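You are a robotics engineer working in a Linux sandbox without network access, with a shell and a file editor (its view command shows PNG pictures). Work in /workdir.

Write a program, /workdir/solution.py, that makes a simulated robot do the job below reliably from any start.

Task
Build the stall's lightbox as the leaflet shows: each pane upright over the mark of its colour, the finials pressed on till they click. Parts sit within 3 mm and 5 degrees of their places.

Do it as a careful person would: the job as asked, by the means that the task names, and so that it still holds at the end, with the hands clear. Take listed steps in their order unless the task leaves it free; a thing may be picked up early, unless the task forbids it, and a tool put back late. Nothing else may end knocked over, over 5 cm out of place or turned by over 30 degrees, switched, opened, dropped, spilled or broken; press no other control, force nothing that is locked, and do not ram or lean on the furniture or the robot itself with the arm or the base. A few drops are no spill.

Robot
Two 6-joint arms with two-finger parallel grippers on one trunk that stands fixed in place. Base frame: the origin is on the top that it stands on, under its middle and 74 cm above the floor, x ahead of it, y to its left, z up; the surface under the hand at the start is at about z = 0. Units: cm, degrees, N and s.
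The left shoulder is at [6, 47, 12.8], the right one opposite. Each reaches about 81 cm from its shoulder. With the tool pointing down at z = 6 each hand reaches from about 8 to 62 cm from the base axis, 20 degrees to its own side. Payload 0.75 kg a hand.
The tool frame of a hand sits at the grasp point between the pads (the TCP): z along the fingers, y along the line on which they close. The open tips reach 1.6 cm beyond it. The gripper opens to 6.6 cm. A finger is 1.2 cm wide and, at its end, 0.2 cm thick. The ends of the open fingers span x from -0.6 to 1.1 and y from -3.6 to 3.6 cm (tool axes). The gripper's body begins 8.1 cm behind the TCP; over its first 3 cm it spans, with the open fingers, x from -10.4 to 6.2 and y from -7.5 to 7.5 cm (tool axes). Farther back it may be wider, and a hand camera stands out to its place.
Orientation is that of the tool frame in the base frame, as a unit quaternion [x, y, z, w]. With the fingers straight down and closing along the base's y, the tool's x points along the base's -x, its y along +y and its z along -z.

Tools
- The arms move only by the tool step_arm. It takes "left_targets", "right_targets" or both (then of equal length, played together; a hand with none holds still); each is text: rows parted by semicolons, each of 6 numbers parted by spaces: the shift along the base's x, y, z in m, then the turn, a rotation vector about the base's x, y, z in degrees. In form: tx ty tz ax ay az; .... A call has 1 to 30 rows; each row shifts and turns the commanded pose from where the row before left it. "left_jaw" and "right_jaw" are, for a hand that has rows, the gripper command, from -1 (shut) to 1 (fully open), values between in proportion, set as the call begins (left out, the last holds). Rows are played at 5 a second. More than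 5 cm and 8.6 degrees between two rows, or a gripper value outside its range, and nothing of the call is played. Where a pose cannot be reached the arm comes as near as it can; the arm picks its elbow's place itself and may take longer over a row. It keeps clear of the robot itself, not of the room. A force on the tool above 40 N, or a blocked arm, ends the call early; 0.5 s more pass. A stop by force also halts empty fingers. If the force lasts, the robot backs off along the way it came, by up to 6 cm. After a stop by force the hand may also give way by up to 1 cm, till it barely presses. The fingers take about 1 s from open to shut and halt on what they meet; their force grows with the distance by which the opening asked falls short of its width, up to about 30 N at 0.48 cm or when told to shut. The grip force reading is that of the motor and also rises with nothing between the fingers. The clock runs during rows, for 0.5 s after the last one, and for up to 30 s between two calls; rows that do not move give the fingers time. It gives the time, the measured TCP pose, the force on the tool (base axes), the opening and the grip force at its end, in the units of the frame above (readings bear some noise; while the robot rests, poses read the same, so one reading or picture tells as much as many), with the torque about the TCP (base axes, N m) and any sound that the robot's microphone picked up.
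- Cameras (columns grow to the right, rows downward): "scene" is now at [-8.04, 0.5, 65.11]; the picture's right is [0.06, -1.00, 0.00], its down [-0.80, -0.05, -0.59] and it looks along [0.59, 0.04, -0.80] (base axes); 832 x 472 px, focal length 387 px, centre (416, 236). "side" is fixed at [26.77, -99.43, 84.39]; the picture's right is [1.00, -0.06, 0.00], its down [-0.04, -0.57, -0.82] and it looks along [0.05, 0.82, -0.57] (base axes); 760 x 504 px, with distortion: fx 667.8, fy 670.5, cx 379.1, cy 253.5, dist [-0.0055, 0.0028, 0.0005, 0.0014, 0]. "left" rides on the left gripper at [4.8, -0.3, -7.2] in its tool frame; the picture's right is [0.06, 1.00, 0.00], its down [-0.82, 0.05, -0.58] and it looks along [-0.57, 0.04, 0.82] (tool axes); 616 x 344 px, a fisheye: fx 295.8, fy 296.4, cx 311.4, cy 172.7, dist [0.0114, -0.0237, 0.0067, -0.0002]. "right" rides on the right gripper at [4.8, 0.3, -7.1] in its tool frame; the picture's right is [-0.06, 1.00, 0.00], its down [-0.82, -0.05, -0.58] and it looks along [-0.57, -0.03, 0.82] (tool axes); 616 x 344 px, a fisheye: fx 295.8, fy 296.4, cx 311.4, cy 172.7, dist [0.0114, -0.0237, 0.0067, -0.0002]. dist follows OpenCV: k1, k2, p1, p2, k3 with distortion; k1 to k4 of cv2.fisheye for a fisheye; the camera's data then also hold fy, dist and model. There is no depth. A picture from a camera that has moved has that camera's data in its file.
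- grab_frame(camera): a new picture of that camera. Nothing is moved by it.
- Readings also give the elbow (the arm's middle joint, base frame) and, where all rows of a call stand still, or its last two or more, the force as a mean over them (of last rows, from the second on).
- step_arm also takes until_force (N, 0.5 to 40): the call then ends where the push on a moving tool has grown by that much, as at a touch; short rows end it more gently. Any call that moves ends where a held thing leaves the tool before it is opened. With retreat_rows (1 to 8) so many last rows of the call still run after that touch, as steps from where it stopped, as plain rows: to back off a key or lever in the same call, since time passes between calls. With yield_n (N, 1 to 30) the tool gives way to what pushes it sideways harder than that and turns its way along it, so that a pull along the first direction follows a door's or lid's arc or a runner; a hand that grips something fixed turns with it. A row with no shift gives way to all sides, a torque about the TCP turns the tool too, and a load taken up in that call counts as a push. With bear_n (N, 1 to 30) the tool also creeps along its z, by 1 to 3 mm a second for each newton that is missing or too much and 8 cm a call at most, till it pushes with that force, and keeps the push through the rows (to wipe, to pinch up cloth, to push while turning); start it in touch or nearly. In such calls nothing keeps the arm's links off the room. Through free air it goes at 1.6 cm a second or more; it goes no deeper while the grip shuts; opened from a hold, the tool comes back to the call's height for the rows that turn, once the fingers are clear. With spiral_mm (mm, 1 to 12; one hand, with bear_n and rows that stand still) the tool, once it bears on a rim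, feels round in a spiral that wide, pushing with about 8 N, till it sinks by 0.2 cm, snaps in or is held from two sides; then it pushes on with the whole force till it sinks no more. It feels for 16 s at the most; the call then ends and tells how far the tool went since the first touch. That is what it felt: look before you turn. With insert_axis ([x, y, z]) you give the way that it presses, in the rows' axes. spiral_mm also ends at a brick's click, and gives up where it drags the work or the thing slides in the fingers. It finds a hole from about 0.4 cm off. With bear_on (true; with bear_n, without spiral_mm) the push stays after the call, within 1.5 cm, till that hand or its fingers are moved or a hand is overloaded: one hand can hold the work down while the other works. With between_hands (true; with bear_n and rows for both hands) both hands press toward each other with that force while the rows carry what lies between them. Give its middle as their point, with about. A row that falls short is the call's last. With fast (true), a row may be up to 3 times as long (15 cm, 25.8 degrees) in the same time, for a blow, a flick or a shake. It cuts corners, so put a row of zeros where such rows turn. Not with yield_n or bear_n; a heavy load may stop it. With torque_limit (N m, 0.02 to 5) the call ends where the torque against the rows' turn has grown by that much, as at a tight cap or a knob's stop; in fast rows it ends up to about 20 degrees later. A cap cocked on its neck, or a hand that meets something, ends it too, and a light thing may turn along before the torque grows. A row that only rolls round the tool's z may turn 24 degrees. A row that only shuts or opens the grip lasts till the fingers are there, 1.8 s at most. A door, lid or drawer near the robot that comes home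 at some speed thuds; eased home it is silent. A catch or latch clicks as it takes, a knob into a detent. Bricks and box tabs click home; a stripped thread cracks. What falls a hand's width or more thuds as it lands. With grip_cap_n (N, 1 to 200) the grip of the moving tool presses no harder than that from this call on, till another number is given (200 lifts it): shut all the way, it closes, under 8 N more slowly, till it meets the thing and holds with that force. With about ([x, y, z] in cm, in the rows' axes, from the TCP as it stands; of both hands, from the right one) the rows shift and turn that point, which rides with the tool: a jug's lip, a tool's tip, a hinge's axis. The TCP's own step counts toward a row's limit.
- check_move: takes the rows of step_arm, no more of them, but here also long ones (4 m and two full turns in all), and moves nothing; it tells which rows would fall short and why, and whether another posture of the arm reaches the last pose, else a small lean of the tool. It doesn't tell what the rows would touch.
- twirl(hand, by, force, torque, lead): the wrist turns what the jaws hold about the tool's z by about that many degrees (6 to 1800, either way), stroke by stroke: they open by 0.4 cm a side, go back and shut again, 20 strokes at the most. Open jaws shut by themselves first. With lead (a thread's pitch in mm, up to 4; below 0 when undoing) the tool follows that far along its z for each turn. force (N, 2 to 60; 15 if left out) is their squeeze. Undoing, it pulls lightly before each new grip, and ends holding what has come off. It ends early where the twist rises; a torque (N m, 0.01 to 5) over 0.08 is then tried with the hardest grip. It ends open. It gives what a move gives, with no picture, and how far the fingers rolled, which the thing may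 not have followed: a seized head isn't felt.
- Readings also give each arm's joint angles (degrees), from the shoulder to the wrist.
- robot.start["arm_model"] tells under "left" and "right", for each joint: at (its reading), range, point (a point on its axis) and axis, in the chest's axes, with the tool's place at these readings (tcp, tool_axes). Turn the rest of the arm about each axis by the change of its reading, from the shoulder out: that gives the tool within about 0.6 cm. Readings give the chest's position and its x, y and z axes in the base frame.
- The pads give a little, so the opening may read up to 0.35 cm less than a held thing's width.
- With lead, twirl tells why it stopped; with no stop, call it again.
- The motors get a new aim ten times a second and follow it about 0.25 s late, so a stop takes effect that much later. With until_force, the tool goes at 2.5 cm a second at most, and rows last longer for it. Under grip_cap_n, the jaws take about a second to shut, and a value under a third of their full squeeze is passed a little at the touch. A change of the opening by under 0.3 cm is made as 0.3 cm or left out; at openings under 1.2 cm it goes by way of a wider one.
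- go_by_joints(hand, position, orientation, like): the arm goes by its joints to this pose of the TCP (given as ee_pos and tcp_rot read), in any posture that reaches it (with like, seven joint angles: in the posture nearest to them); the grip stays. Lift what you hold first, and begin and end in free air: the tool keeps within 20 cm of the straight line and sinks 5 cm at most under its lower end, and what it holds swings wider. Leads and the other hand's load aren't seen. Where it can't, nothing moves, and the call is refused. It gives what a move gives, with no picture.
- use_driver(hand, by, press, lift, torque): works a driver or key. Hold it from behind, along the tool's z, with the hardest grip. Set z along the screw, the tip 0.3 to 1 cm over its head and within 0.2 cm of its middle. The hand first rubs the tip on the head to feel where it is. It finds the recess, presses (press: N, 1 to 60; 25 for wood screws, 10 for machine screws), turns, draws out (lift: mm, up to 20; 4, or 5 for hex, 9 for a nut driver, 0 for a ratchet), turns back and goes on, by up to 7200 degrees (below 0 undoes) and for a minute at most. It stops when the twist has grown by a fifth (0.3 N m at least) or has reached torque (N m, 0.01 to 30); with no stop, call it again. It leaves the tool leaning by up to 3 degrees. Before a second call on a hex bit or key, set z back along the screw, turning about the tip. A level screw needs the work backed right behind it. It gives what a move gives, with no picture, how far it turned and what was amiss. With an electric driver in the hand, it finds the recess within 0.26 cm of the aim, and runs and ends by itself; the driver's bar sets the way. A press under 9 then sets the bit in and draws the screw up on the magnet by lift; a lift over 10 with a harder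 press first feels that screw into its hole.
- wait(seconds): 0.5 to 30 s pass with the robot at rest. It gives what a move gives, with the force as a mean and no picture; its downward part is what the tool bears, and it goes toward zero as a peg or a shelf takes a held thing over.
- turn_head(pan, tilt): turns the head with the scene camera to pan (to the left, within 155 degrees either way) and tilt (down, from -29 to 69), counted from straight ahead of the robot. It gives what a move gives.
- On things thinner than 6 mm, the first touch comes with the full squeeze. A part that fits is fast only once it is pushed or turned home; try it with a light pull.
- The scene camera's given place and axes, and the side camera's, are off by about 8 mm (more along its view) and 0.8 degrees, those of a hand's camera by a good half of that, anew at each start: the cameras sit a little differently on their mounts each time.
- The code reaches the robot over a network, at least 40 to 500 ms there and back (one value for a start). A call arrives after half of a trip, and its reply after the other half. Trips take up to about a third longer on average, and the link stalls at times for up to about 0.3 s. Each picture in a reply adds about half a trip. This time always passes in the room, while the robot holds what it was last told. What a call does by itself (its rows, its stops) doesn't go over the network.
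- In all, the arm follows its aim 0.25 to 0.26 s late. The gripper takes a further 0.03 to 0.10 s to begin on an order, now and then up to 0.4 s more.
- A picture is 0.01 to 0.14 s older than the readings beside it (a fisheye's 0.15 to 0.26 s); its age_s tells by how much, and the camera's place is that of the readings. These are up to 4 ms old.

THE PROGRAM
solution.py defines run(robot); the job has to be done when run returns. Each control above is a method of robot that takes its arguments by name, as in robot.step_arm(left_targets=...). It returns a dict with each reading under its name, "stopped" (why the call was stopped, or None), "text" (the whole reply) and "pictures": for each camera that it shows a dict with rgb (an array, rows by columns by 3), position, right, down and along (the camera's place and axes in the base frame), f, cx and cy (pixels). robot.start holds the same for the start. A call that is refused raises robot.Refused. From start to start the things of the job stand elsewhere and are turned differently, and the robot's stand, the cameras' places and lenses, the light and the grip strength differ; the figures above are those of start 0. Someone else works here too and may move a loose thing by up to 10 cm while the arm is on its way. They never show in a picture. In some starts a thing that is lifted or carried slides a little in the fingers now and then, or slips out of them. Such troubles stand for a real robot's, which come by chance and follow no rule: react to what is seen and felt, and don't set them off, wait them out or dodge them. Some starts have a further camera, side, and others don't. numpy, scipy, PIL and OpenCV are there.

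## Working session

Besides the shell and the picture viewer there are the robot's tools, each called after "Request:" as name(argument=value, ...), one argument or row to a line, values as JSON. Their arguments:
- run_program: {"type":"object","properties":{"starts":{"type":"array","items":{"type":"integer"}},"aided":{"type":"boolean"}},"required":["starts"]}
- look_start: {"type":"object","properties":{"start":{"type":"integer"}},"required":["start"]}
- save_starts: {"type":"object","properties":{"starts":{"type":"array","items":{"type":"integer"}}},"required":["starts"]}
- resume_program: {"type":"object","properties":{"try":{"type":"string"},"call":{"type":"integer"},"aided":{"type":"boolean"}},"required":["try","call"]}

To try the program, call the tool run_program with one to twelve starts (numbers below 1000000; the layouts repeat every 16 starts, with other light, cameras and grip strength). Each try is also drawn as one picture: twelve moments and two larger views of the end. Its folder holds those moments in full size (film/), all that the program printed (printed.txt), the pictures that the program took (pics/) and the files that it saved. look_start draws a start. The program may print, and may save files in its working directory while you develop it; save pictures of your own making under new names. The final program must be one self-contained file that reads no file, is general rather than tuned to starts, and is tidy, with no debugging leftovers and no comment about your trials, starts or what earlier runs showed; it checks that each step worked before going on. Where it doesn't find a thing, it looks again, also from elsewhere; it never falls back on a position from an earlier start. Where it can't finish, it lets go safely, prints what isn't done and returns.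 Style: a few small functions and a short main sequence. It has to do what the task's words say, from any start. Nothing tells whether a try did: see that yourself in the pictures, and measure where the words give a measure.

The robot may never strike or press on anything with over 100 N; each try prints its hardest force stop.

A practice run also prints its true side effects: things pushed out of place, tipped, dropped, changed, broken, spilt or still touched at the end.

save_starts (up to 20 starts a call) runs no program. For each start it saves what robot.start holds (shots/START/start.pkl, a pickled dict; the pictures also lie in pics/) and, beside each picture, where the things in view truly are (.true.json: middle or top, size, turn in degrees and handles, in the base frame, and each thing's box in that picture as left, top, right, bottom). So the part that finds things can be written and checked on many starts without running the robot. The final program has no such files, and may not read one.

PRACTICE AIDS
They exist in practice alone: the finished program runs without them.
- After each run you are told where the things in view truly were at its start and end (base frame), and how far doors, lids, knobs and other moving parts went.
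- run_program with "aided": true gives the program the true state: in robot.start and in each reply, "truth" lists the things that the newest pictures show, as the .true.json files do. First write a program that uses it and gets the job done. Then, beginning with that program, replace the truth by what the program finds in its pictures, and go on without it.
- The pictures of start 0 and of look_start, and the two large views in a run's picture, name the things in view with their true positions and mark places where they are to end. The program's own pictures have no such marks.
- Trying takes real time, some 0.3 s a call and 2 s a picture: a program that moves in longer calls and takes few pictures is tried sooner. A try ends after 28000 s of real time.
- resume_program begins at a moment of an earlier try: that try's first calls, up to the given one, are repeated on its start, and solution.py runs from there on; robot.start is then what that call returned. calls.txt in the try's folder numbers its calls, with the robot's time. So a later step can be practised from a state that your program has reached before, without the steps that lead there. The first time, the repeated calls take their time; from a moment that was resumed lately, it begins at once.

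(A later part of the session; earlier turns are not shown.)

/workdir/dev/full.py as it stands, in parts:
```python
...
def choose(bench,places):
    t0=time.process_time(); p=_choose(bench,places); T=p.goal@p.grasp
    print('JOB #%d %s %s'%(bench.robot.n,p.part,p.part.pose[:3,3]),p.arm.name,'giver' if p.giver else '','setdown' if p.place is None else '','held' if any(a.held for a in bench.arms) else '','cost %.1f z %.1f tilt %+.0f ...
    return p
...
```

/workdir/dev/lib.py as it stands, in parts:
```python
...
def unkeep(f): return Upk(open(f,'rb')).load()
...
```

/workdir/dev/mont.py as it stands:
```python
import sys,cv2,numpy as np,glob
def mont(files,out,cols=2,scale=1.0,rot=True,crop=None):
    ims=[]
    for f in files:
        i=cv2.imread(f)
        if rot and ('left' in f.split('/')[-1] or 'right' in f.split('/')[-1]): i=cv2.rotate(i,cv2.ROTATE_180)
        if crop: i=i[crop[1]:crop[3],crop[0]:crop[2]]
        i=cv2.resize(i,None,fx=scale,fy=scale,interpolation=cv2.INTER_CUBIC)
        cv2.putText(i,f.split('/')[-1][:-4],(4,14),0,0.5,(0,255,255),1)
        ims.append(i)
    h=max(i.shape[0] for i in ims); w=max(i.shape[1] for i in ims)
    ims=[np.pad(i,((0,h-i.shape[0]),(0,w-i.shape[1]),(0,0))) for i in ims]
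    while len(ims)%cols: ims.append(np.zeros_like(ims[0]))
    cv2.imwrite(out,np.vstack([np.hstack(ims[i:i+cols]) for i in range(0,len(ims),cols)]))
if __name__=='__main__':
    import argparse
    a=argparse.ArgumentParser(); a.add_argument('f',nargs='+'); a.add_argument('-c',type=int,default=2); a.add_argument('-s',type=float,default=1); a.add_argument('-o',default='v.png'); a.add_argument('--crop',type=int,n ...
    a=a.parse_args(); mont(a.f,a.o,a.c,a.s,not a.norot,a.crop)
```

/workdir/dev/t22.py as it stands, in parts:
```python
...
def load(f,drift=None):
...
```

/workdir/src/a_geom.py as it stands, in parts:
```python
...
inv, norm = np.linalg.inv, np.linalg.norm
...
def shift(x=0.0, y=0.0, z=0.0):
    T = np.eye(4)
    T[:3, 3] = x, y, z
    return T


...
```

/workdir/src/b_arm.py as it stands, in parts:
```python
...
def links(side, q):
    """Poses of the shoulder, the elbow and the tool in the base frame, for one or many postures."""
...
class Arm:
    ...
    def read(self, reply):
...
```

```bash
cd /workdir && for s in 52 57; do echo == $s; grep -E '^(JOB|Setback|   in|   #|   splay|   pressed|DONE roof|DONE fin)|finial true|roof true' runs/030_start$s/printed.txt | grep -v '   found' | cut -c1-165 | sed -e 's/ moved .*//' | head -75; done
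```

```text
== 52
JOB #59 candle [-18.19  -1.41  -0.11] left    cost 1.0 z 3.3 tilt -0 az 160 early 0 t=147 cpu 2
JOB #96 post [ 9.23 26.69  0.8 ] left    cost 2.8 z 11.2 tilt +10 az -90 early 0 t=225 cpu 0
JOB #137 post [ 8.58 33.2   0.75] left    cost 2.0 z 9.3 tilt -0 az 90 early 0 t=297 cpu 0
Setback: the post is not where it was.
   in fetch/pick/seize/sight/lose #139 [('left', 6.57, 'None'), ('right', 6.61, 'None')]
JOB #164 post [ 8.91 32.88  0.75] left    cost 2.0 z 9.3 tilt -0 az 90 early 0 t=356 cpu 0
JOB #202 post [ 8.87 20.84  0.78] left    cost 2.4 z 11.3 tilt -0 az 90 early 0 t=423 cpu 0
JOB #246 post [ 8.66 14.85  0.79] left    cost 2.4 z 11.3 tilt -0 az 180 early 0 t=504 cpu 0
JOB #283 yellow pane [ -1.72 -18.9    0.81] left    cost 2.7 z 11.6 tilt -30 az -90 early 0 t=569 cpu 3
   splay 0.08
JOB #334 green pane [ 10.43 -32.47   0.82] right    cost 3.8 z 11.7 tilt -50 az 90 early 1 t=661 cpu 3
Setback: the green pane is not where it was.
   in fetch/pick/seize/sight/lose #337 [('left', 1.71, 'None'), ('right', 6.61, 'None')]
JOB #360 green pane [ 10.09 -32.41   0.82] right    cost 3.9 z 11.7 tilt -50 az 90 early 1 t=725 cpu 4
   splay 0.59
   splay 0.32
JOB #445 pink pane [ 10.35 -18.88   0.84] left giver   cost 3.6 z 11.5 tilt -0 az 180 early 0 t=864 cpu 3
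   splay 0.25
JOB #521 orange pane [ -1.37 -32.44   0.79] left giver   cost 4.8 z 11.3 tilt +30 az -0 early 0 t=1022 cpu 3
   splay 0.19
JOB #580 roof [-5.76 27.09  0.84] left    cost 1.0 z 4.9 tilt -0 az 150 early 0 t=1141 cpu 0
 [59] #582 seize roof true [-6.1 26.8  3.5] yaw 91 tilt 0 | est-true [ 0.03  0.28 -0.07] yaw 90.3 tilt 0.8 fit 0.94/145
 [60] #595 measure_load roof true [ 0.1 -0.3 22.8] yaw -89 tilt 2 | est-true [0.03 0.06 0.05] yaw -88.7 tilt 2.4 fit 0.83/315
 [61] #603 measure_load roof true [ 0.   0.  21.7] yaw -89 tilt 1 | est-true [0.11 0.11 0.01] yaw -89.1 tilt 0.2 fit 0.86/324
 [62] #609 measure_load roof true [ 0.   0.1 20.4] yaw -89 tilt 1 | est-true [-0.01  0.19  0.04] yaw -89.0 tilt 0.3 fit 0.88/334
 [63] #618 put_in roof true [ 0.   0.  19.2] yaw -89 tilt 0 | est-true [-0.04 -0.05  0.22] yaw -89.2 tilt 0.4 fit 0.67/241
DONE roof [-0.05 -0.03  0.22  0.42  0.07  0.8 ] (array([ 0. ,  0. , 19.2]), -89.0, 0) t=1216
JOB #618 finial [-15.95 -27.83   1.65] right    cost 2.3 z 1.9 tilt -70 az 90 early 0 t=1216 cpu 1
 [64] #620 seize finial true [-16.  -26.7   1.6] yaw 175 tilt 89 | est-true [ 0.61 -0.09  0.07] yaw 82.9 tilt 88.7 fit 0.91/31
 [65] #632 measure_load finial true [ 5.1 -5.9 20.6] yaw -165 tilt 2 | est-true [ 0.18  0.11 -0.02] yaw 91.3 tilt 1.7 fit 0.59/47
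 [66] #640 measure_load finial true [ 5.4 -5.5 19.8] yaw -166 tilt 2 | est-true [0.07 0.13 0.12] yaw 90.0 tilt 0.4 fit 0.60/47
 [67] #650 measure_load finial true [ 5.4 -5.5 18.7] yaw -166 tilt 2 | est-true [ 0.11 -0.15 -0.15] yaw 90.5 tilt 3.9 fit 0.54/36
 [68] #658 put_in finial true [ 5.5 -5.5 18.7] yaw -168 tilt 0 | est-true [-0.    0.    0.02] yaw 89.8 tilt 2.4 fit 0.62/63
 [69] #661 press finial true [ 5.5 -5.5 18.7] yaw -168 tilt 0 | est-true [-0.07  0.18  0.04] yaw 90.2 tilt 2.5 fit 0.31/9
Setback: the finial is not where it was.
   in put_in/put_in/press/sight/lose #661 [('left', 6.61, 'None'), ('right', 6.57, 'None')]
Setback: the finial cannot be found.
   in take_stock/take_stock #682 [('left', 6.61, 'None'), ('right', 6.57, 'None')]
   #703 t=1382  ['left hand out of reach, approached as far as the arm can: row 23 (row 23: the arm is stretched; short by 3.5 cm and 6.0 degrees)']
Setback: the finial cannot be found.
   in take_stock/take_stock #706 [('left', 6.61, 'None'), ('right', 6.57, 'None')]
Setback: the finial cannot be found.
   in take_stock/take_stock #728 [('left', 6.61, 'None'), ('right', 6.57, 'None')]
Setback: the finial cannot be found.
   in take_stock/take_stock #749 [('left', 6.61, 'None'), ('right', 6.57, 'None')]
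JOB #771 finial [-13.76 -14.05   1.69] right    cost 3.6 z 1.5 tilt -90 az 110 early 0 t=1518 cpu 1
 [70] #774 seize finial true [-13.9 -12.8   1.6] yaw -179 tilt 89 | est-true [ 0.27 -0.25 -0.01] yaw -50.0 tilt 91.0 fit 0.88/29
 [71] #786 measure_load finial true [ 5.  -5.7 21.4] yaw -155 tilt 2 | est-true [ 0.29  0.04 -0.23] yaw 111.0 tilt 3.6 fit 0.69/59
   #791 t=1560  ['heard: snap']
 [72] #796 measure_load finial true [ 5.  -6.  21.2] yaw -152 tilt 3 | est-true [ 0.19 -0.07 -0.53] yaw 109.9 tilt 0.4 fit 0.51/43
 [73] #806 measure_load finial true [ 5.1 -6.3 21.2] yaw -143 tilt 6 | est-true [ 0.1  -0.04 -0.21] yaw 110.5 tilt 6.2 fit 0.62/45
 [74] #816 measure_load finial true [ 5.1 -6.4 21.2] yaw -143 tilt 3 | est-true [ 0.08  0.15 -0.31] yaw 109.8 tilt 4.4 fit 0.49/37
 [75] #825 measure_load finial true [ 5.  -6.5 21.2] yaw -143 tilt 2 | est-true [ 0.09  0.21 -0.06] yaw 109.7 tilt 2.6 fit 0.58/42
 [76] #834 measure_load finial true [ 5.2 -6.8 18.6] yaw -167 tilt 5 | est-true [ 0.31 -0.25  1.04] yaw 109.8 tilt 2.8 fit 0.27/22
 [77] #838 measure_load finial true [ 5.3 -7.4 20.8] yaw -146 tilt 18 | est-true [ 0.14  0.19 -0.06] yaw 109.7 tilt 11.2 fit 0.59/60
Setback: the finial has shifted in the fingers.
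   in put_in/put_in/insert/enter #838 [('left', 6.61, 'None'), ('right', 1.63, 'finial')]
== 57
JOB #57 candle [-16.87  -2.44   0.11] right    cost 1.3 z 3.3 tilt -0 az -100 early 0 t=138 cpu 2
JOB #92 post [ 8.76 33.35  0.85] left    cost 3.3 z 9.5 tilt -50 az -90 early 0 t=211 cpu 0
JOB #135 post [ 8.76 27.12  0.79] left    cost 2.5 z 7.4 tilt -30 az -0 early 0 t=301 cpu 0
   #165 t=365  ["right hand out of reach, approached as far as the arm can: row 20 (row 20: the arm can't take that pose from this posture; short by 3.3 cm and 4.0 d
Setback: the right arm was stopped: out of reach.
   in put_in/put_in/insert/enter/measure_load/measure/views/move_on/follow/play #165 [('left', 1.68, 'post'), ('right', 6.59, 'None')]
JOB #167 post [5.4  5.52 4.74] left   held cost 0.7 z 7.1 tilt -30 az -0 early 0 t=367 cpu 0
JOB #213 post [ 8.57 15.01  0.81] left    cost 3.1 z 9.5 tilt -50 az -90 early 0 t=451 cpu 0
JOB #251 post [ 8.77 20.52  0.78] left    cost 2.2 z 7.4 tilt -30 az -0 early 0 t=530 cpu 0
JOB #293 green pane [  9.89 -32.27   0.81] right    cost 1.8 z 11.4 tilt +20 az 90 early 0 t=616 cpu 3
   splay 0.04
JOB #341 orange pane [ -1.67 -32.35   0.81] right    cost 1.8 z 11.4 tilt +20 az -0 early 0 t=727 cpu 2
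   splay 0.12
JOB #388 yellow pane [ -1.72 -18.71   0.78] right    cost 3.1 z 11.2 tilt +40 az 90 early 1 t=823 cpu 1
   splay 0.08
JOB #433 pink pane [ 10.44 -18.61   0.83] right    cost 4.3 z 11.7 tilt -60 az -0 early 2 t=922 cpu 1
   splay 0.22
JOB #480 roof [-3.93 37.29  0.84] left    cost 2.4 z 5.0 tilt -30 az -70 early 0 t=1022 cpu 0
 [53] #482 seize roof true [-4.1 37.4  3.5] yaw -116 tilt 0 | est-true [ 0.01 -0.27 -0.03] yaw 64.0 tilt 0.7 fit 0.96/127
 [54] #495 measure_load roof true [-0.1  0.2 22.6] yaw -90 tilt 2 | est-true [ 0.05 -0.04  0.12] yaw 89.9 tilt 2.0 fit 0.74/235
 [55] #504 measure_load roof true [ 0.   0.  21.8] yaw -89 tilt 1 | est-true [ 0.15 -0.16  0.08] yaw 91.2 tilt 0.3 fit 0.72/231
 [56] #511 measure_load roof true [ 0.   0.1 20.3] yaw -89 tilt 1 | est-true [ 0.15 -0.19 -0.07] yaw 90.5 tilt 0.4 fit 0.72/240
 [57] #520 put_in roof true [-0.1  0.1 19.2] yaw -90 tilt 0 | est-true [ 0.13 -0.34  0.17] yaw 90.8 tilt 0.5 fit 0.70/251
DONE roof [ 0.01 -0.22  0.17  0.42  0.36  0.75] (array([-0.1,  0.1, 19.2]), -90.0, 0) t=1103
JOB #520 finial [ -6.54 -28.56   1.62] right    cost 2.2 z 1.4 tilt +60 az 90 early 0 t=1103 cpu 1
 [58] #522 seize finial true [ -7.  -30.    1.6] yaw -13 tilt 89 | est-true [ 0.2  -0.   -0.01] yaw -99.8 tilt 89.4 fit 1.00/32
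 [59] #535 measure_load finial true [ 5.2 -6.  20.6] yaw 179 tilt 3 | est-true [ 0.25 -0.34 -0.02] yaw 91.1 tilt 3.4 fit 0.71/48
 [60] #542 measure_load finial true [ 5.6 -5.5 19.9] yaw 178 tilt 1 | est-true [ 0.2  -0.28 -0.02] yaw 90.0 tilt 1.5 fit 0.59/41
 [61] #553 measure_load finial true [ 5.5 -5.5 18.7] yaw 178 tilt 2 | est-true [ 0.22 -0.13 -0.12] yaw 89.6 tilt 3.2 fit 0.50/30
 [62] #561 measure_load finial true [ 5.8 -6.  20.3] yaw 178 tilt 2 | est-true [ 0.22 -0.18 -0.08] yaw 89.5 tilt 2.9 fit 0.65/42
 [63] #570 measure_load finial true [ 5.9 -5.8 20.6] yaw 178 tilt 2 | est-true [ 0.3  -0.4   0.02] yaw 89.5 tilt 3.3 fit 0.67/42
 [64] #578 measure_load finial true [ 5.6 -5.6 18.8] yaw 179 tilt 2 | est-true [ 0.19 -0.23 -0.07] yaw 90.1 tilt 1.3 fit 0.38/22
 [65] #583 measure_load finial true [ 5.6 -5.6 18.8] yaw 179 tilt 2 | est-true [ 0.27 -0.03 -0.18] yaw 89.8 tilt 1.9 fit 0.40/25
 [66] #591 measure_load finial true [ 5.8 -6.6 20.3] yaw 179 tilt 3 | est-true [ 0.11 -0.3  -0.19] yaw 89.9 tilt 0.5 fit 0.63/41
 [67] #599 measure_load finial true [ 5.8 -6.  20.3] yaw 179 tilt 3 | est-true [ 0.18 -0.21  0.1 ] yaw 90.0 tilt 1.2 fit 0.58/37
 [68] #606 measure_load finial true [ 5.9 -5.7 20.6] yaw 179 tilt 1 | est-true [ 0.2  -0.11  0.02] yaw 88.9 tilt 1.7 fit 0.67/45
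 [69] #612 measure_load finial true [ 5.7 -5.8 18.8] yaw 179 tilt 2 | est-true [ 0.21  0.3  -0.18] yaw 89.4 tilt 2.8 fit 0.38/26
 [70] #617 measure_load finial true [ 5.7 -5.7 18.8] yaw 179 tilt 2 | est-true [ 0.11  0.1  -0.22] yaw 89.6 tilt 2.3 fit 0.42/29
 [71] #626 measure_load finial true [ 5.9 -6.7 20.3] yaw 179 tilt 3 | est-true [ 0.19 -0.28 -0.07] yaw 89.6 tilt 0.9 fit 0.56/37
 [72] #637 measure_load finial true [ 6.2 -6.2 20.5] yaw 179 tilt 2 | est-true [ 0.26 -0.3  -0.03] yaw 89.1 tilt 0.9 fit 0.56/36
 [73] #645 measure_load finial true [ 5.8 -6.  20.5] yaw 180 tilt 2 | est-true [ 0.15 -0.27 -0.23] yaw 90.7 tilt 2.4 fit 0.58/39
 [74] #655 measure_load finial true [ 6.  -6.4 18.8] yaw 179 tilt 3 | est-true [-0.04 -0.09  0.01] yaw 89.7 tilt 1.1 fit 0.64/44
 [75] #664 put_in finial true [ 6.  -6.6 18.6] yaw 179 tilt 0 | est-true [-0.03 -0.25 -0.11] yaw 89.5 tilt 1.6 fit 0.71/57
 [76] #667 press finial true [ 6.  -6.6 18.6] yaw 179 tilt 0 | est-true [ 0.22 -0.14 -0.1 ] yaw 89.5 tilt 1.5 fit 0.39/11
Setback: the finial is not where it was.
   in put_in/put_in/press/sight/lose #667 [('left', 6.59, 'None'), ('right', 6.59, 'None')]
Setback: the finial cannot be found.
   in take_stock/take_stock #688 [('left', 6.59, 'None'), ('right', 6.59, 'None')]
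JOB #709 finial [-14.13 -26.92   1.71] right    cost 2.6 z 1.9 tilt -70 az 110 early 0 t=1460 cpu 1
 [77] #711 seize finial true [-13.9 -25.9   1.6] yaw 164 tilt 89 | est-true [ 0.3  -0.07  0.09] yaw 123.0 tilt 89.4 fit 1.00/32
 [78] #724 measure_load finial true [ 4.7 -5.4 20.6] yaw -166 tilt 1 | est-true [ 0.22  0.05 -0.06] yaw 109.0 tilt 1.7 fit 0.44/34
   #726 t=1503  ['heard: thud']
 [79] #732 measure_load finial true [ 6.3 -6.5 20.3] yaw -165 tilt 0 | est-true [0.35 0.02 0.09] yaw 109.8 tilt 0.5 fit 0.56/43
 [80] #738 measure_load finial true [ 6.3 -6.5 18.7] yaw -165 tilt 1 | est-true [0.32 0.32 0.03] yaw 110.2 tilt 3.4 fit 0.46/32
 [81] #747 put_in finial true [ 6.  -6.6 18.6] yaw -165 tilt 0 | est-true [ 0.18  0.22 -0.01] yaw 109.7 tilt 2.0 fit 0.65/60
 [82] #750 press finial true [ 6.  -6.6 18.6] yaw -165 tilt 0 | est-true [ 0.1   0.14 -0.01] yaw 109.6 tilt 1.9 fit 0.64/16
   pressed right [-0.8 -4.2 36.5] 0
   #763 t=1570 stopped in row 4 (right hand): the held thing left the tool; the commanded pose is now the measured one ['stopped in row 4 (right hand): the held thin
Setback: the right arm was stopped: stopped in row 4 (right hand): the held thing left the tool; the commanded pose is now the measured one.
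   in put_in/put_in/press/let_go/creep/play #763 [('left', 6.59, 'None'), ('right', 0.84, 'None')]
Setback: no hand can bring a finial to its place.
   in choose/choose #766 [('left', 6.59, 'None'), ('right', 2.27, 'None')]
Setback: no hand can bring a finial to its place.
   in choose/choose #769 [('left', 6.59, 'None'), ('right', 3.65, 'None')]
Setback: no hand can bring a finial to its place.
   in choose/choose #772 [('left', 6.59, 'None'), ('right', 5.06, 'None')]
Setback: no hand can bring a finial to its place.
   in choose/choose #775 [('left', 6.59, 'None'), ('right', 6.47, 'None')]
Setback: no hand can bring a finial to its place.
   in choose/choose #775 [('left', 6.59, 'None'), ('right', 6.47, 'None')]
Setback: no hand can bring a finial to its place.
   in choose/choose #775 [('left', 6.59, 'None'), ('right', 6.47, 'None')]
Setback: no hand can bring a finial to its place.
   in choose/choose #775 [('left', 6.59, 'None'), ('right', 6.47, 'None')]
Setback: no hand can bring a finial to its place.
```

```bash
cd /workdir && python3 dev/mont.py runs/030_start49/s062_finial.jpg runs/030_start49/s063_finial.jpg runs/030_start49/s064_finial.jpg runs/030_start49/s070_finial.jpg -c 1 --norot
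```

```text
(no output)
```

View /workdir/v.png

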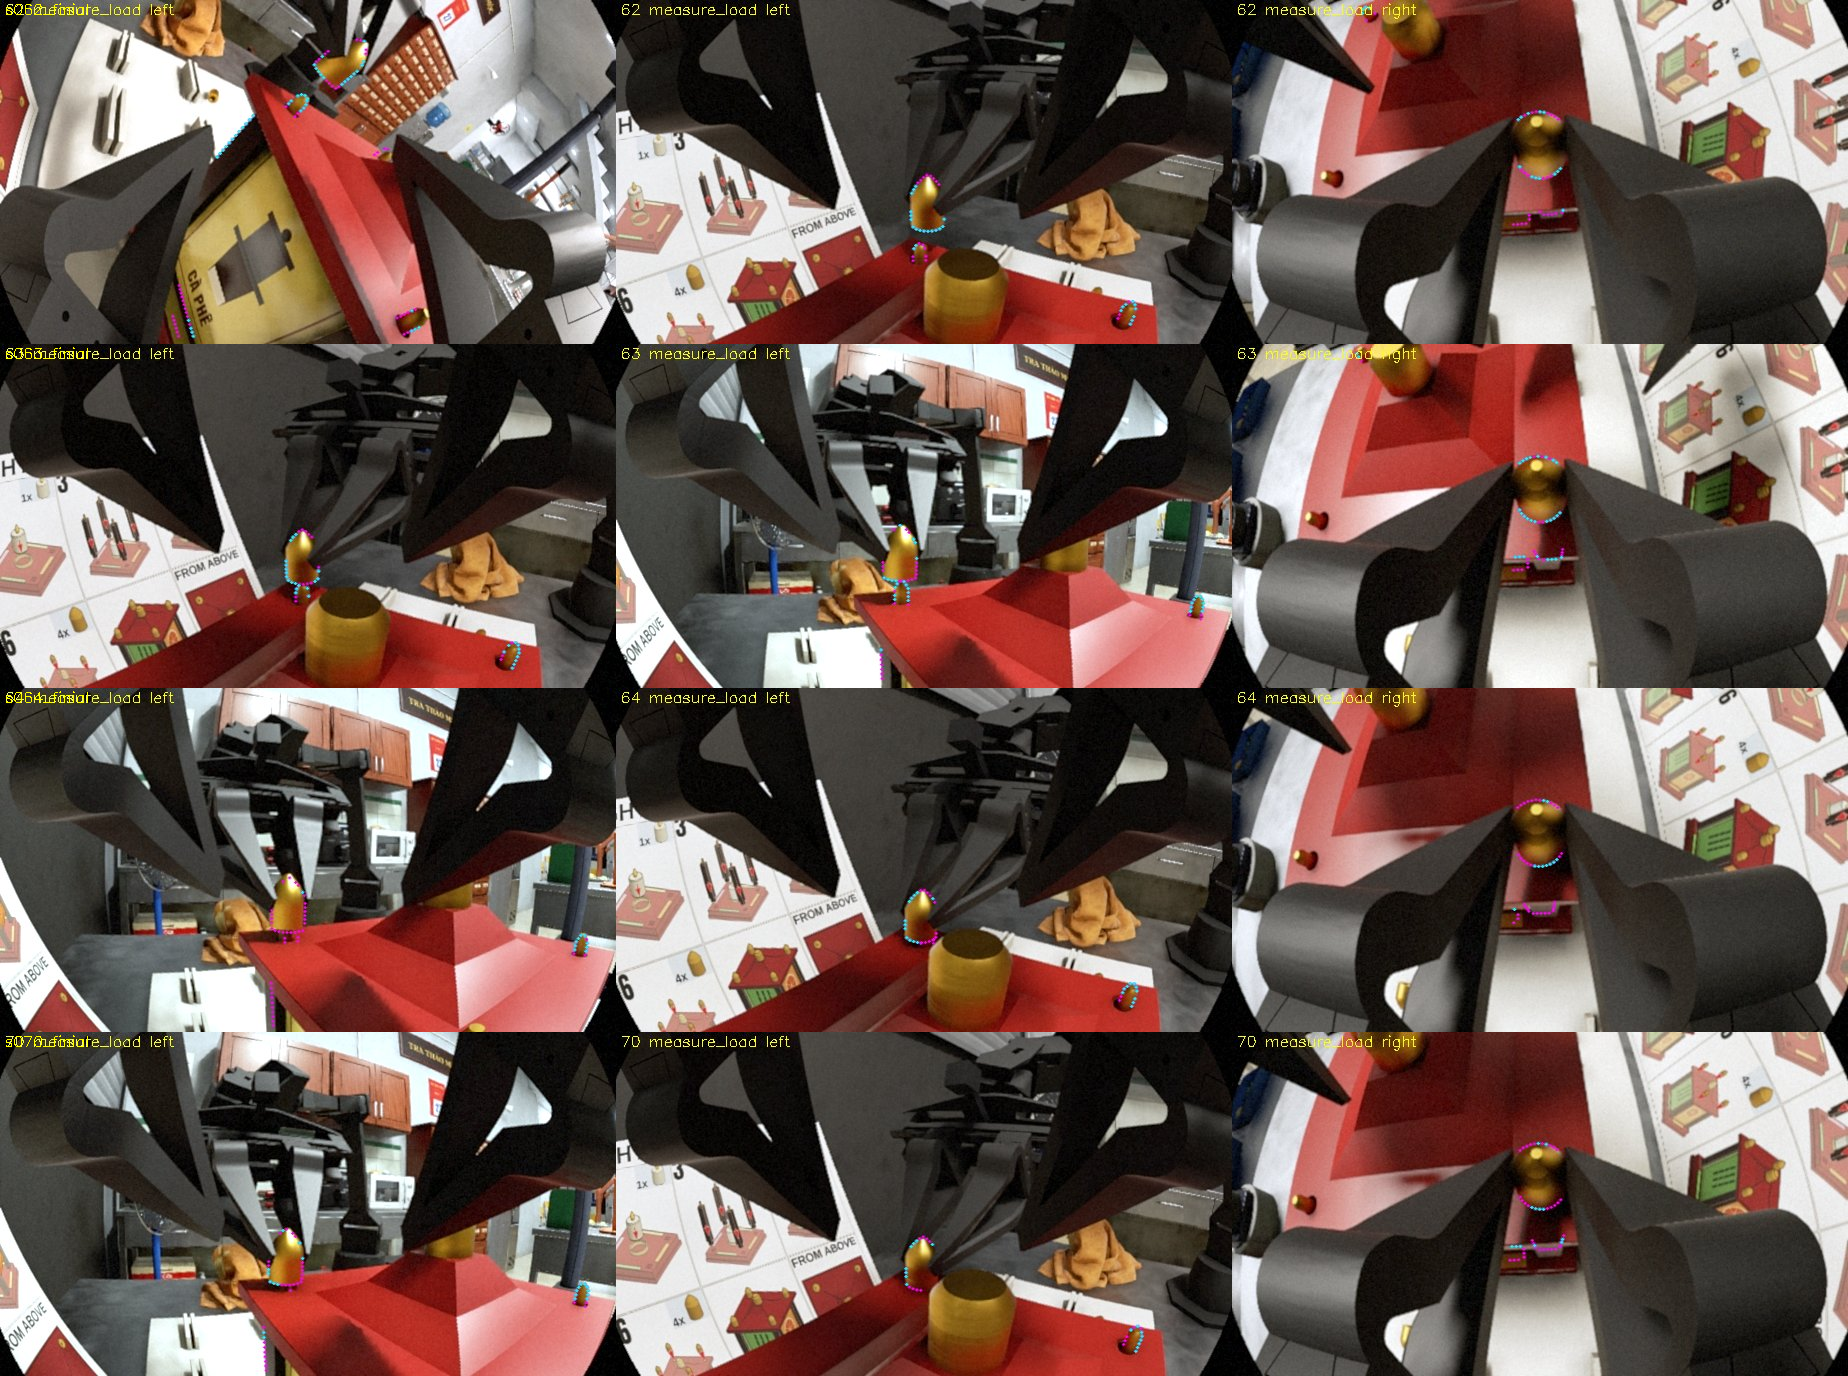

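```bash
cd /workdir && cat dev/draw.py dev/mont.py dev/t35.py dev/e10.py dev/e11.py; python3 dev/mont.py runs/030_start50/s062_roof.jpg runs/030_start57/s057_roof.jpg  -c 1 --norot; cp v.png v2.png; python3 dev/mont.py runs/030_start50/s071_finial.jpg runs/030_start52/s069_finial.jpg runs/030_start57/s076_finial.jpg runs/030_start50/s063_finial.jpg runs/030_start50/s064_finial.jpg runs/030_start50/s065_finial.jpg  runs/030_start49/s034_pane.jpg runs/030_start49/s028_pane.jpg runs/030_start52/s0{10,33}_*.jpg -c 3 --norot
```

```text
def draw(view,things,others=(),s=2,reach=2,label=''):
    im=cv2.resize(np.uint8(np.clip(view.rgb[:,:,::-1]*0.9,0,1)**0.8*255),None,fx=s,fy=s,interpolation=cv2.INTER_CUBIC)
    al=list(things)+list(others)
    v0=view
    for t in things:
        view=v0.of(t)
        for pts,dirs,paint in outline(view,t,al):
            for u in view.pixels(apply(t.pose,pts)): cv2.circle(im,tuple(np.int32(((u+0.5)*s-0.5)*16)),14,(255,0,255),-1,cv2.LINE_AA,4)
        pts,tg,n,_=trace(view,t,al,reach)
        if len(pts):
            u=view.pixels(apply(t.pose,pts)); ok=abs(((tg-u)*n).sum(1))<1.3
            for v in u[ok]: cv2.circle(im,tuple(np.int32(((v+0.5)*s-0.5)*16)),16,(255,255,0),-1,cv2.LINE_AA,4)
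    if view.bend is not None and view.pose[2,1]>0: im=cv2.rotate(im,cv2.ROTATE_180)
    cv2.putText(im,label,(4,14),0,0.5,(0,255,255),1)
    return im
import sys,cv2,numpy as np,glob
def mont(files,out,cols=2,scale=1.0,rot=True,crop=None):
    ims=[]
    for f in files:
        i=cv2.imread(f)
        if rot and ('left' in f.split('/')[-1] or 'right' in f.split('/')[-1]): i=cv2.rotate(i,cv2.ROTATE_180)
        if crop: i=i[crop[1]:crop[3],crop[0]:crop[2]]
        i=cv2.resize(i,None,fx=scale,fy=scale,interpolation=cv2.INTER_CUBIC)
        cv2.putText(i,f.split('/')[-1][:-4],(4,14),0,0.5,(0,255,255),1)
        ims.append(i)
    h=max(i.shape[0] for i in ims); w=max(i.shape[1] for i in ims)
    ims=[np.pad(i,((0,h-i.shape[0]),(0,w-i.shape[1]),(0,0))) for i in ims]
    while len(ims)%cols: ims.append(np.zeros_like(ims[0]))
    cv2.imwrite(out,np.vstack([np.hstack(ims[i:i+cols]) for i in range(0,len(ims),cols)]))
if __name__=='__main__':
    import argparse
    a=argparse.ArgumentParser(); a.add_argument('f',nargs='+'); a.add_argument('-c',type=int,default=2); a.add_argument('-s',type=float,default=1); a.add_argument('-o',default='v.png'); a.add_argument('--crop',type=int,nargs=4); a.add_argument('--norot',action='store_true')
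    a=a.parse_args(); mont(a.f,a.o,a.c,a.s,not a.norot,a.crop)
# replay measure() offline on stored views
exec(open('/workdir/dev/lib.py').read())
MID={'post':8.05,'pane':6.25,'roof':2.7,'finial':1.3,'candle':3.35}
def replay(f):
    b,tr,C,vs,things,before=vload(f)
    if len(vs)<2 or not any(isinstance(t,Plinth) for t in things): return
    part=things[1]; old=part.pose; ofit=part.fit
    for t,T in zip(things,before): t.pose=T
    arm=[a for a in b.arms if a.held is part]
    w=Watch.__new__(Watch); w.bench,w.part,w.anchor=b,part,None; w.arm=arm[0] if arm else b.arms[0]; w.views=lambda: vs
    if arm: part.pose=arm[0].tool()@arm[0].grip
    v0=[v.pose for v in vs]; t0=time.time(); w.measure()
    c=lambda T: apply(T,[0,0,MID[part.kind]])
    t=min([np.array(t['centre'])-[C[0],C[1],0] for t in tr if part.kind in t['name']],key=lambda x:norm(x-c(old)))
    print(f[-22:],'old %.2f'%ofit,c(old)-t,'new %.2f'%part.fit,c(part.pose)-t,'slip' if w.slipped else '','plinth %.2f'%b.plinth.fit,[round(norm(gap_between(v.fitted,v.pose)[:3]),2) for v in vs],'%.1fs'%(time.time()-t0),flush=True)
    return b,vs,things
if __name__=='__main__':
    for g in sys.argv[1:]:
        for f in sorted(glob.glob('/workdir/runs/'+g)): replay(f)
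def run(robot):
    watchdog(600)
    bench,(plan,)=resume(robot,[f for f in __import__('glob').glob('/workdir/runs/025_start0/k*press*')][0])
    DBG['bench']=bench; DBG['part']=plan.part
    print('click',press(bench,plan.part)); print(tru(bench,plan.part))
    for a in bench.arms: bench.park(a)
def run(robot):
    watchdog(400)
    bench=begin(robot); L,R=bench.arms; views=[]
    print('start z',[round(a.tool()[2,3],1) for a in bench.arms])
    for a in bench.arms: a.follow([bench.rest_posture(a)])
    bench.robot.turn_head(pan=0,tilt=55)
    find_plinth(bench)
    for a in (L,R):
        views+=calibrate_on_plinth(bench,a); print(a.name,len(views),np.abs([gap_between(a.tool(q)@a.mount(),seen) for q,seen,_ in a.sightings]).max(0))
        if a is L: bench.park(a)
    views+=tour(bench)
    bench.parts=truth_parts(bench); post=[p for p in bench.parts if p.kind=='post'][0]; bench.fixtures=[]
    for d in ([-1,0,0.7],[0,-1,0.7],[0,1,0.7]):
        try: views.append(bench.look_at(apply(post.pose,[[x,y,z] for x in (-1,1) for y in (-1,1) for z in (6,10,14)]),d,(16,20,24)))
        except Trouble as t: print(t)
    for v in views: v.rgb=np.float16(v.rgb); v.maps={}
    keep(bench,'tour',views,robot.start['truth'])
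```

View /workdir/v2.png

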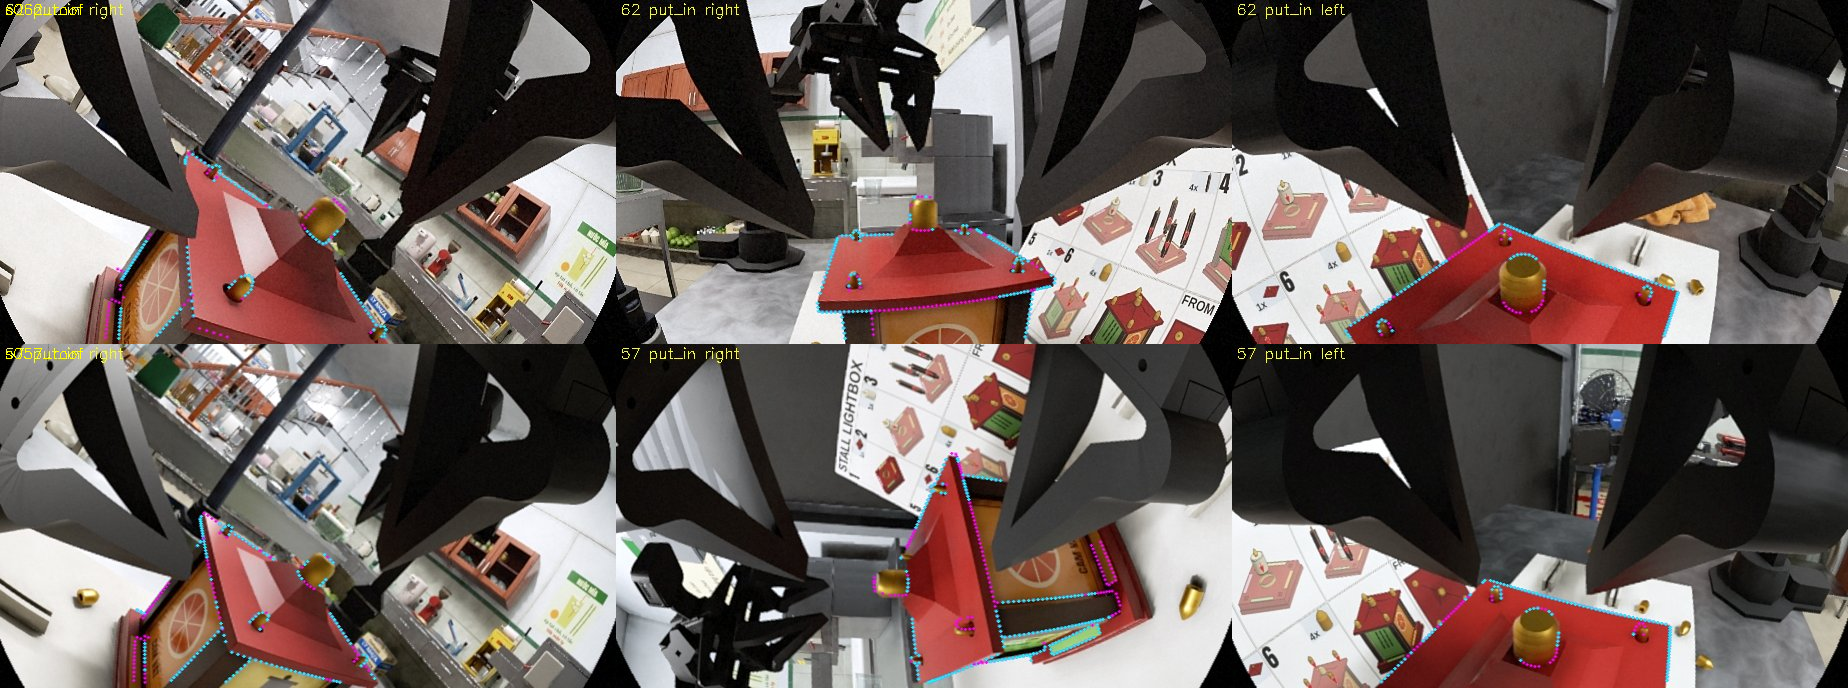

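View /workdir/v.png

```text
read_image /workdir/v.png failed: ret.returncode=1, ret.stderr=b'convert: the picture is 5544x1376 pixels; each side may be at most 4096\n'
```

```bash
cd /workdir && grep -n "seize\|Setback" runs/030_start52/printed.txt | cut -c1-150 | sed -n '3,14p'; python3 dev/mont.py runs/030_start50/s071_finial.jpg runs/030_start52/s069_finial.jpg runs/030_start57/s076_finial.jpg runs/030_start50/s063_finial.jpg runs/030_start50/s064_finial.jpg runs/030_start50/s065_finial.jpg  runs/030_start49/s034_pane.jpg runs/030_start49/s028_pane.jpg runs/030_start52/s011_*.jpg -c 3 --norot
```

```text
40: [11] #139 seize post true [ 8.5 33.   9. ] yaw 180 tilt 0 | est-true [ 0.17 -0.06 -0.4 ] yaw 177.5 tilt 0.8 fit 0.31/33 moved [-0.11  0.05 -0.2  -
41:Setback: the post is not where it was.
42:   in fetch/pick/seize/sight/lose #139 [('left', 6.57, 'None'), ('right', 6.61, 'None')]
47: [12] #167 seize post true [ 8.5 33.   9. ] yaw 180 tilt 0 | est-true [ 0.25  0.49 -0.35] yaw 179.6 tilt 0.5 fit 0.55/61 moved [-0.02  0.37 -0.12  
54: [17] #205 seize post true [ 8.5 21.   9. ] yaw 180 tilt 0 | est-true [ 0.1   0.09 -0.22] yaw 178.9 tilt 0.5 fit 0.50/40 moved [-0.23 -0.13 -0.05 -
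61: [22] #248 seize post true [ 8.5 15.   9. ] yaw 90 tilt 0 | est-true [ 0.17  0.04 -0.32] yaw 88.3 tilt 1.3 fit 0.49/41 moved [ 0.15  0.09 -0.13  0.
68: [27] #285 seize yellow pane true [ -1.8 -19.    7.1] yaw -90 tilt 2 | est-true [-0.47  0.51 -0.08] yaw -0.4 tilt 2.2 fit 0.92/77 moved [-0.26  0.0
77: [33] #337 seize green pane true [  9.7 -32.5   7.1] yaw -90 tilt 2 | est-true [ 0.77  0.23 -0.04] yaw -0.5 tilt 4.1 fit 0.35/23 moved [ 0.    0.05
78:Setback: the green pane is not where it was.
79:   in fetch/pick/seize/sight/lose #337 [('left', 1.71, 'None'), ('right', 6.61, 'None')]
82: [34] #362 seize green pane true [  9.7 -32.5   7.1] yaw -90 tilt 2 | est-true [ 0.46 -0.14 -0.17] yaw 0.5 tilt 1.3 fit 0.75/47 moved [-0.45 -0.25 
96: [44] #447 seize pink pane true [  9.7 -19.    7.1] yaw -90 tilt 2 | est-true [-0.02  0.02  0.11] yaw -1.4 tilt 1.7 fit 0.84/56 moved [-0.74 -0.19 
```

View /workdir/v.png

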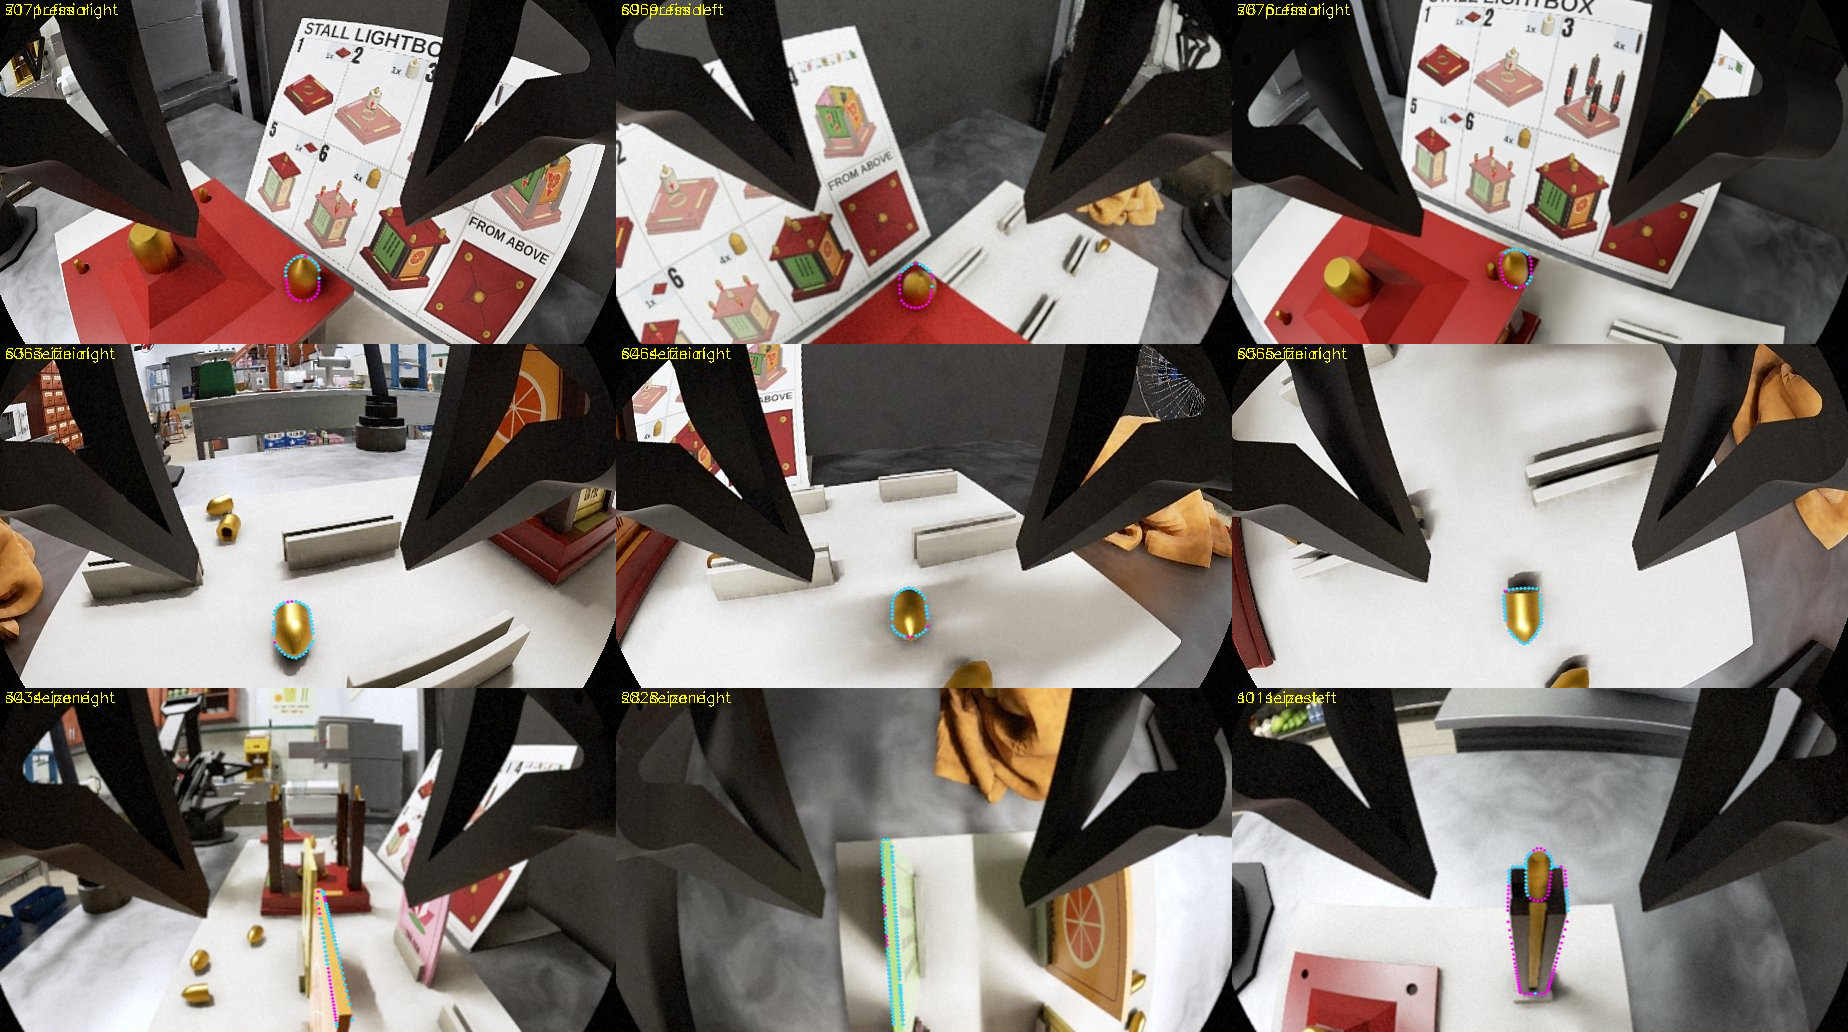

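```bash
cd /workdir && cat > dev/t36.py <<'E'
exec(open('/workdir/dev/lib.py').read())
import resource
for s,c,name in ((49,440,'left'),(50,123,'right'),(50,462,'left'),(57,167,'right')):
    f=glob.glob('/workdir/runs/030_start%d/k*_step_c%d.pkl'%(s,c))[0]; b=unkeep(f)[0]
    a=[a for a in b.arms if a.name==name][0]
    prev=sorted(glob.glob('/workdir/runs/030_start%d/v*.pkl'%s))
    calls=[int(l.split('#')[1].split()[0]) for l in open('/workdir/runs/030_start%d/printed.txt'%s) if l.startswith(' [')]
    k=max(i for i,n in enumerate(calls) if n<c); b0=unkeep(prev[k])[0]; a0=[a for a in b0.arms if a.name==name][0]
    print(s,c,name,'before',a0.q,'after',a.q,'wrist r',norm((links(a.side,a.q)[2]@shift(z=-20))[:2,3]-[6,47*a.side]))
print(pickle.load(open('/workdir/shots/0/start.pkl','rb'))['arm_model']['left'])
f=glob.glob('/workdir/runs/030_start49/k019*')[0]; b,tr,C,(marks,k,places)=unkeep(f)
t0=time.time(); p=choose(b,places); print(p.cost,p.place is None,time.time()-t0,resource.getrusage(0).ru_maxrss/1e3)
E
python3 dev/t36.py
```

```text
49 440 left before [ 67.28  11.82  92.9  -51.74  47.62  70.08] after [ 47.08 -23.17  36.32  -2.88  67.91  53.86] wrist r 0.4969250209094718
50 123 right before [ 74.58  28.44  89.41 -57.11  82.67   4.4 ] after [ 33.2 -48.8  88.8  30.9  78.9 -33.2] wrist r 0.633676758731192
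50 462 left before [ 28.53  45.38  56.07  79.15  82.61 159.46] after [ 80.6 -36.   62.9 -60.3  61.7  97.4] wrist r 0.7571799120821027
57 167 right before [ 27.67  24.35  71.23  33.57  80.75 -82.5 ] after [ 22.59 -26.87  44.72 -17.08  92.67 -68.87] wrist r 0.9486120252838811
{'at': [51.75, 15.91, 0.0, 69.06, 0.05, 96.29, 51.38], 'range': [[-175.0, 175.0], [-104.0, 70.0], [0.0, 0.0], [2.0, 178.0], [-175.0, 175.0], [-105.0, 126.0], [-175.0, 175.0]], 'point': [[6.0, 47.0, -4.8], [6.0, 47.0, 0.0], [6.0, 47.0, 0.0], [14.64, 36.05, 27.22], [26.97, 20.4, 28.98], [33.14, 12.58, 29.86], [32.99, 12.75, 19.38]], 'axis': [[0.0, 0.0, -1.0], [0.7853, 0.6191, 0.0], [0.0, 0.0, 0.0], [0.7853, 0.6191, 0.0], [-0.6167, 0.7823, -0.0878], [0.7854, 0.619, -0.0008], [0.0142, -0.0166, 0.9998]], 'slides': [False, False, False, False, False, False, False], 'tcp': [32.86, 12.91, 9.89], 'tool_axes': [[-0.9999, 0.0056, 0.0135], [0.0058, 0.9998, 0.0165], [-0.0134, 0.0166, -0.9998]]}
4.352621172132028 True 23.458256244659424 3211.324
```

```bash
cd /workdir && grep -h -i -B1 -A1 "splay" runs/02[0-8]*/printed.txt | cut -c1-200 | head -40; cat dev/dry.py
```

```text
 [57] #426 insert pink pane true [-0.2  5.4 14.9] yaw 0 tilt 0 | est-true [ 0.17  0.22 -0.08] yaw 90.0 tilt 0.6 fit 0.70/81 moved [ 0.13  0.07 -0.16 -0.46 -0.15  0.1 ]
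splay 0.31633728214485224
 [58] #437 fit_part pink pane true [-0.1  5.5 10.1] yaw 0 tilt 0 | est-true [ 0.54 -0.13  0.07] yaw 90.0 tilt 0.4 fit 1.00/60 moved [ 0.21 -0.04 -0.02  0.33  0.16 -0.02]
# kinematic dry run: arms go exactly where told, vision is stubbed
exec(open('/workdir/dev/lib.py').read())
import traceback
ROWS=[0]; B=[None]
def play(self,postures,opening=None,**o):
    postures=np.array(postures)
    if (slack(postures)<-3).any(): raise Trouble('out of reach')
    ROWS[0]+=len(postures)+2.5+1.5
    self.q=self.aim=np.array(postures[-1],float)
    if self.held: self.held.pose=self.tool()@self.grip
    if opening is not None: self.gap=opening if opening>0 else WIDTH[B[0].cur.kind]-0.1
Arm.play=play
FRICTION=FRICTION*0
def sight(bench,arm,part): bench.cur=part
def measure(self):
    self.move_on(self.pairs[self.station]); return True
Watch.measure=measure
def bear_down(arm):
    for a in B[0].arms: a.clicks+=1
def take_stock(b): pass
_choose=choose; out=[]
def choose(b,places):
    p=_choose(b,places); T=p.goal@p.grasp
    out.append('%s%s%s %.1f/%d%s'%(str(p.part)[:3],'>' if p.giver else '_' if p.place is None else ' ',p.arm.name[0].upper(),p.cost,angle(T[:3,2],-Z),'e%d'%p.early if p.early else '')); return p
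_recover=recover
def recover(b):
    out.append('!!'+str(sys.exc_info()[1])+' @'+'/'.join(f.name for f in traceback.extract_tb(sys.exc_info()[2])[1:])); _recover(b)
def dry(s):
    b,C=ideal(s); B[0]=b; ROWS[0]=0; out.clear(); t0=time.time(); st=b.robot.start
    b.fixtures=[(part.pose @ HOLDERS[part.kind][0], HOLDERS[part.kind][1]) for part in b.parts if part.kind in HOLDERS]
    for a in b.arms:
        a.q=a.aim=b.rest_posture(a); a.gap=OPEN
        a.open_view=View(st['pictures'][a.name],a.tool()@a.mount(),np.ones(6),a); a.open_view.cover_fingers(a.mount(),OPEN)
    try:
        for g in leaflet(('yellow','pink','green','orange')): fill(b,g)
    except Trouble as t: out.append('GAVE UP')
    _print(s,'y%d'%C[1],' | '.join(out),'cpu %.0fs robot %.0fs'%(time.time()-t0,ROWS[0]/5),flush=True)
    return b
_print=print
if __name__=='__main__':
    print=lambda *a,**k: None
    for s in map(int,sys.argv[1:]): dry(s)
```

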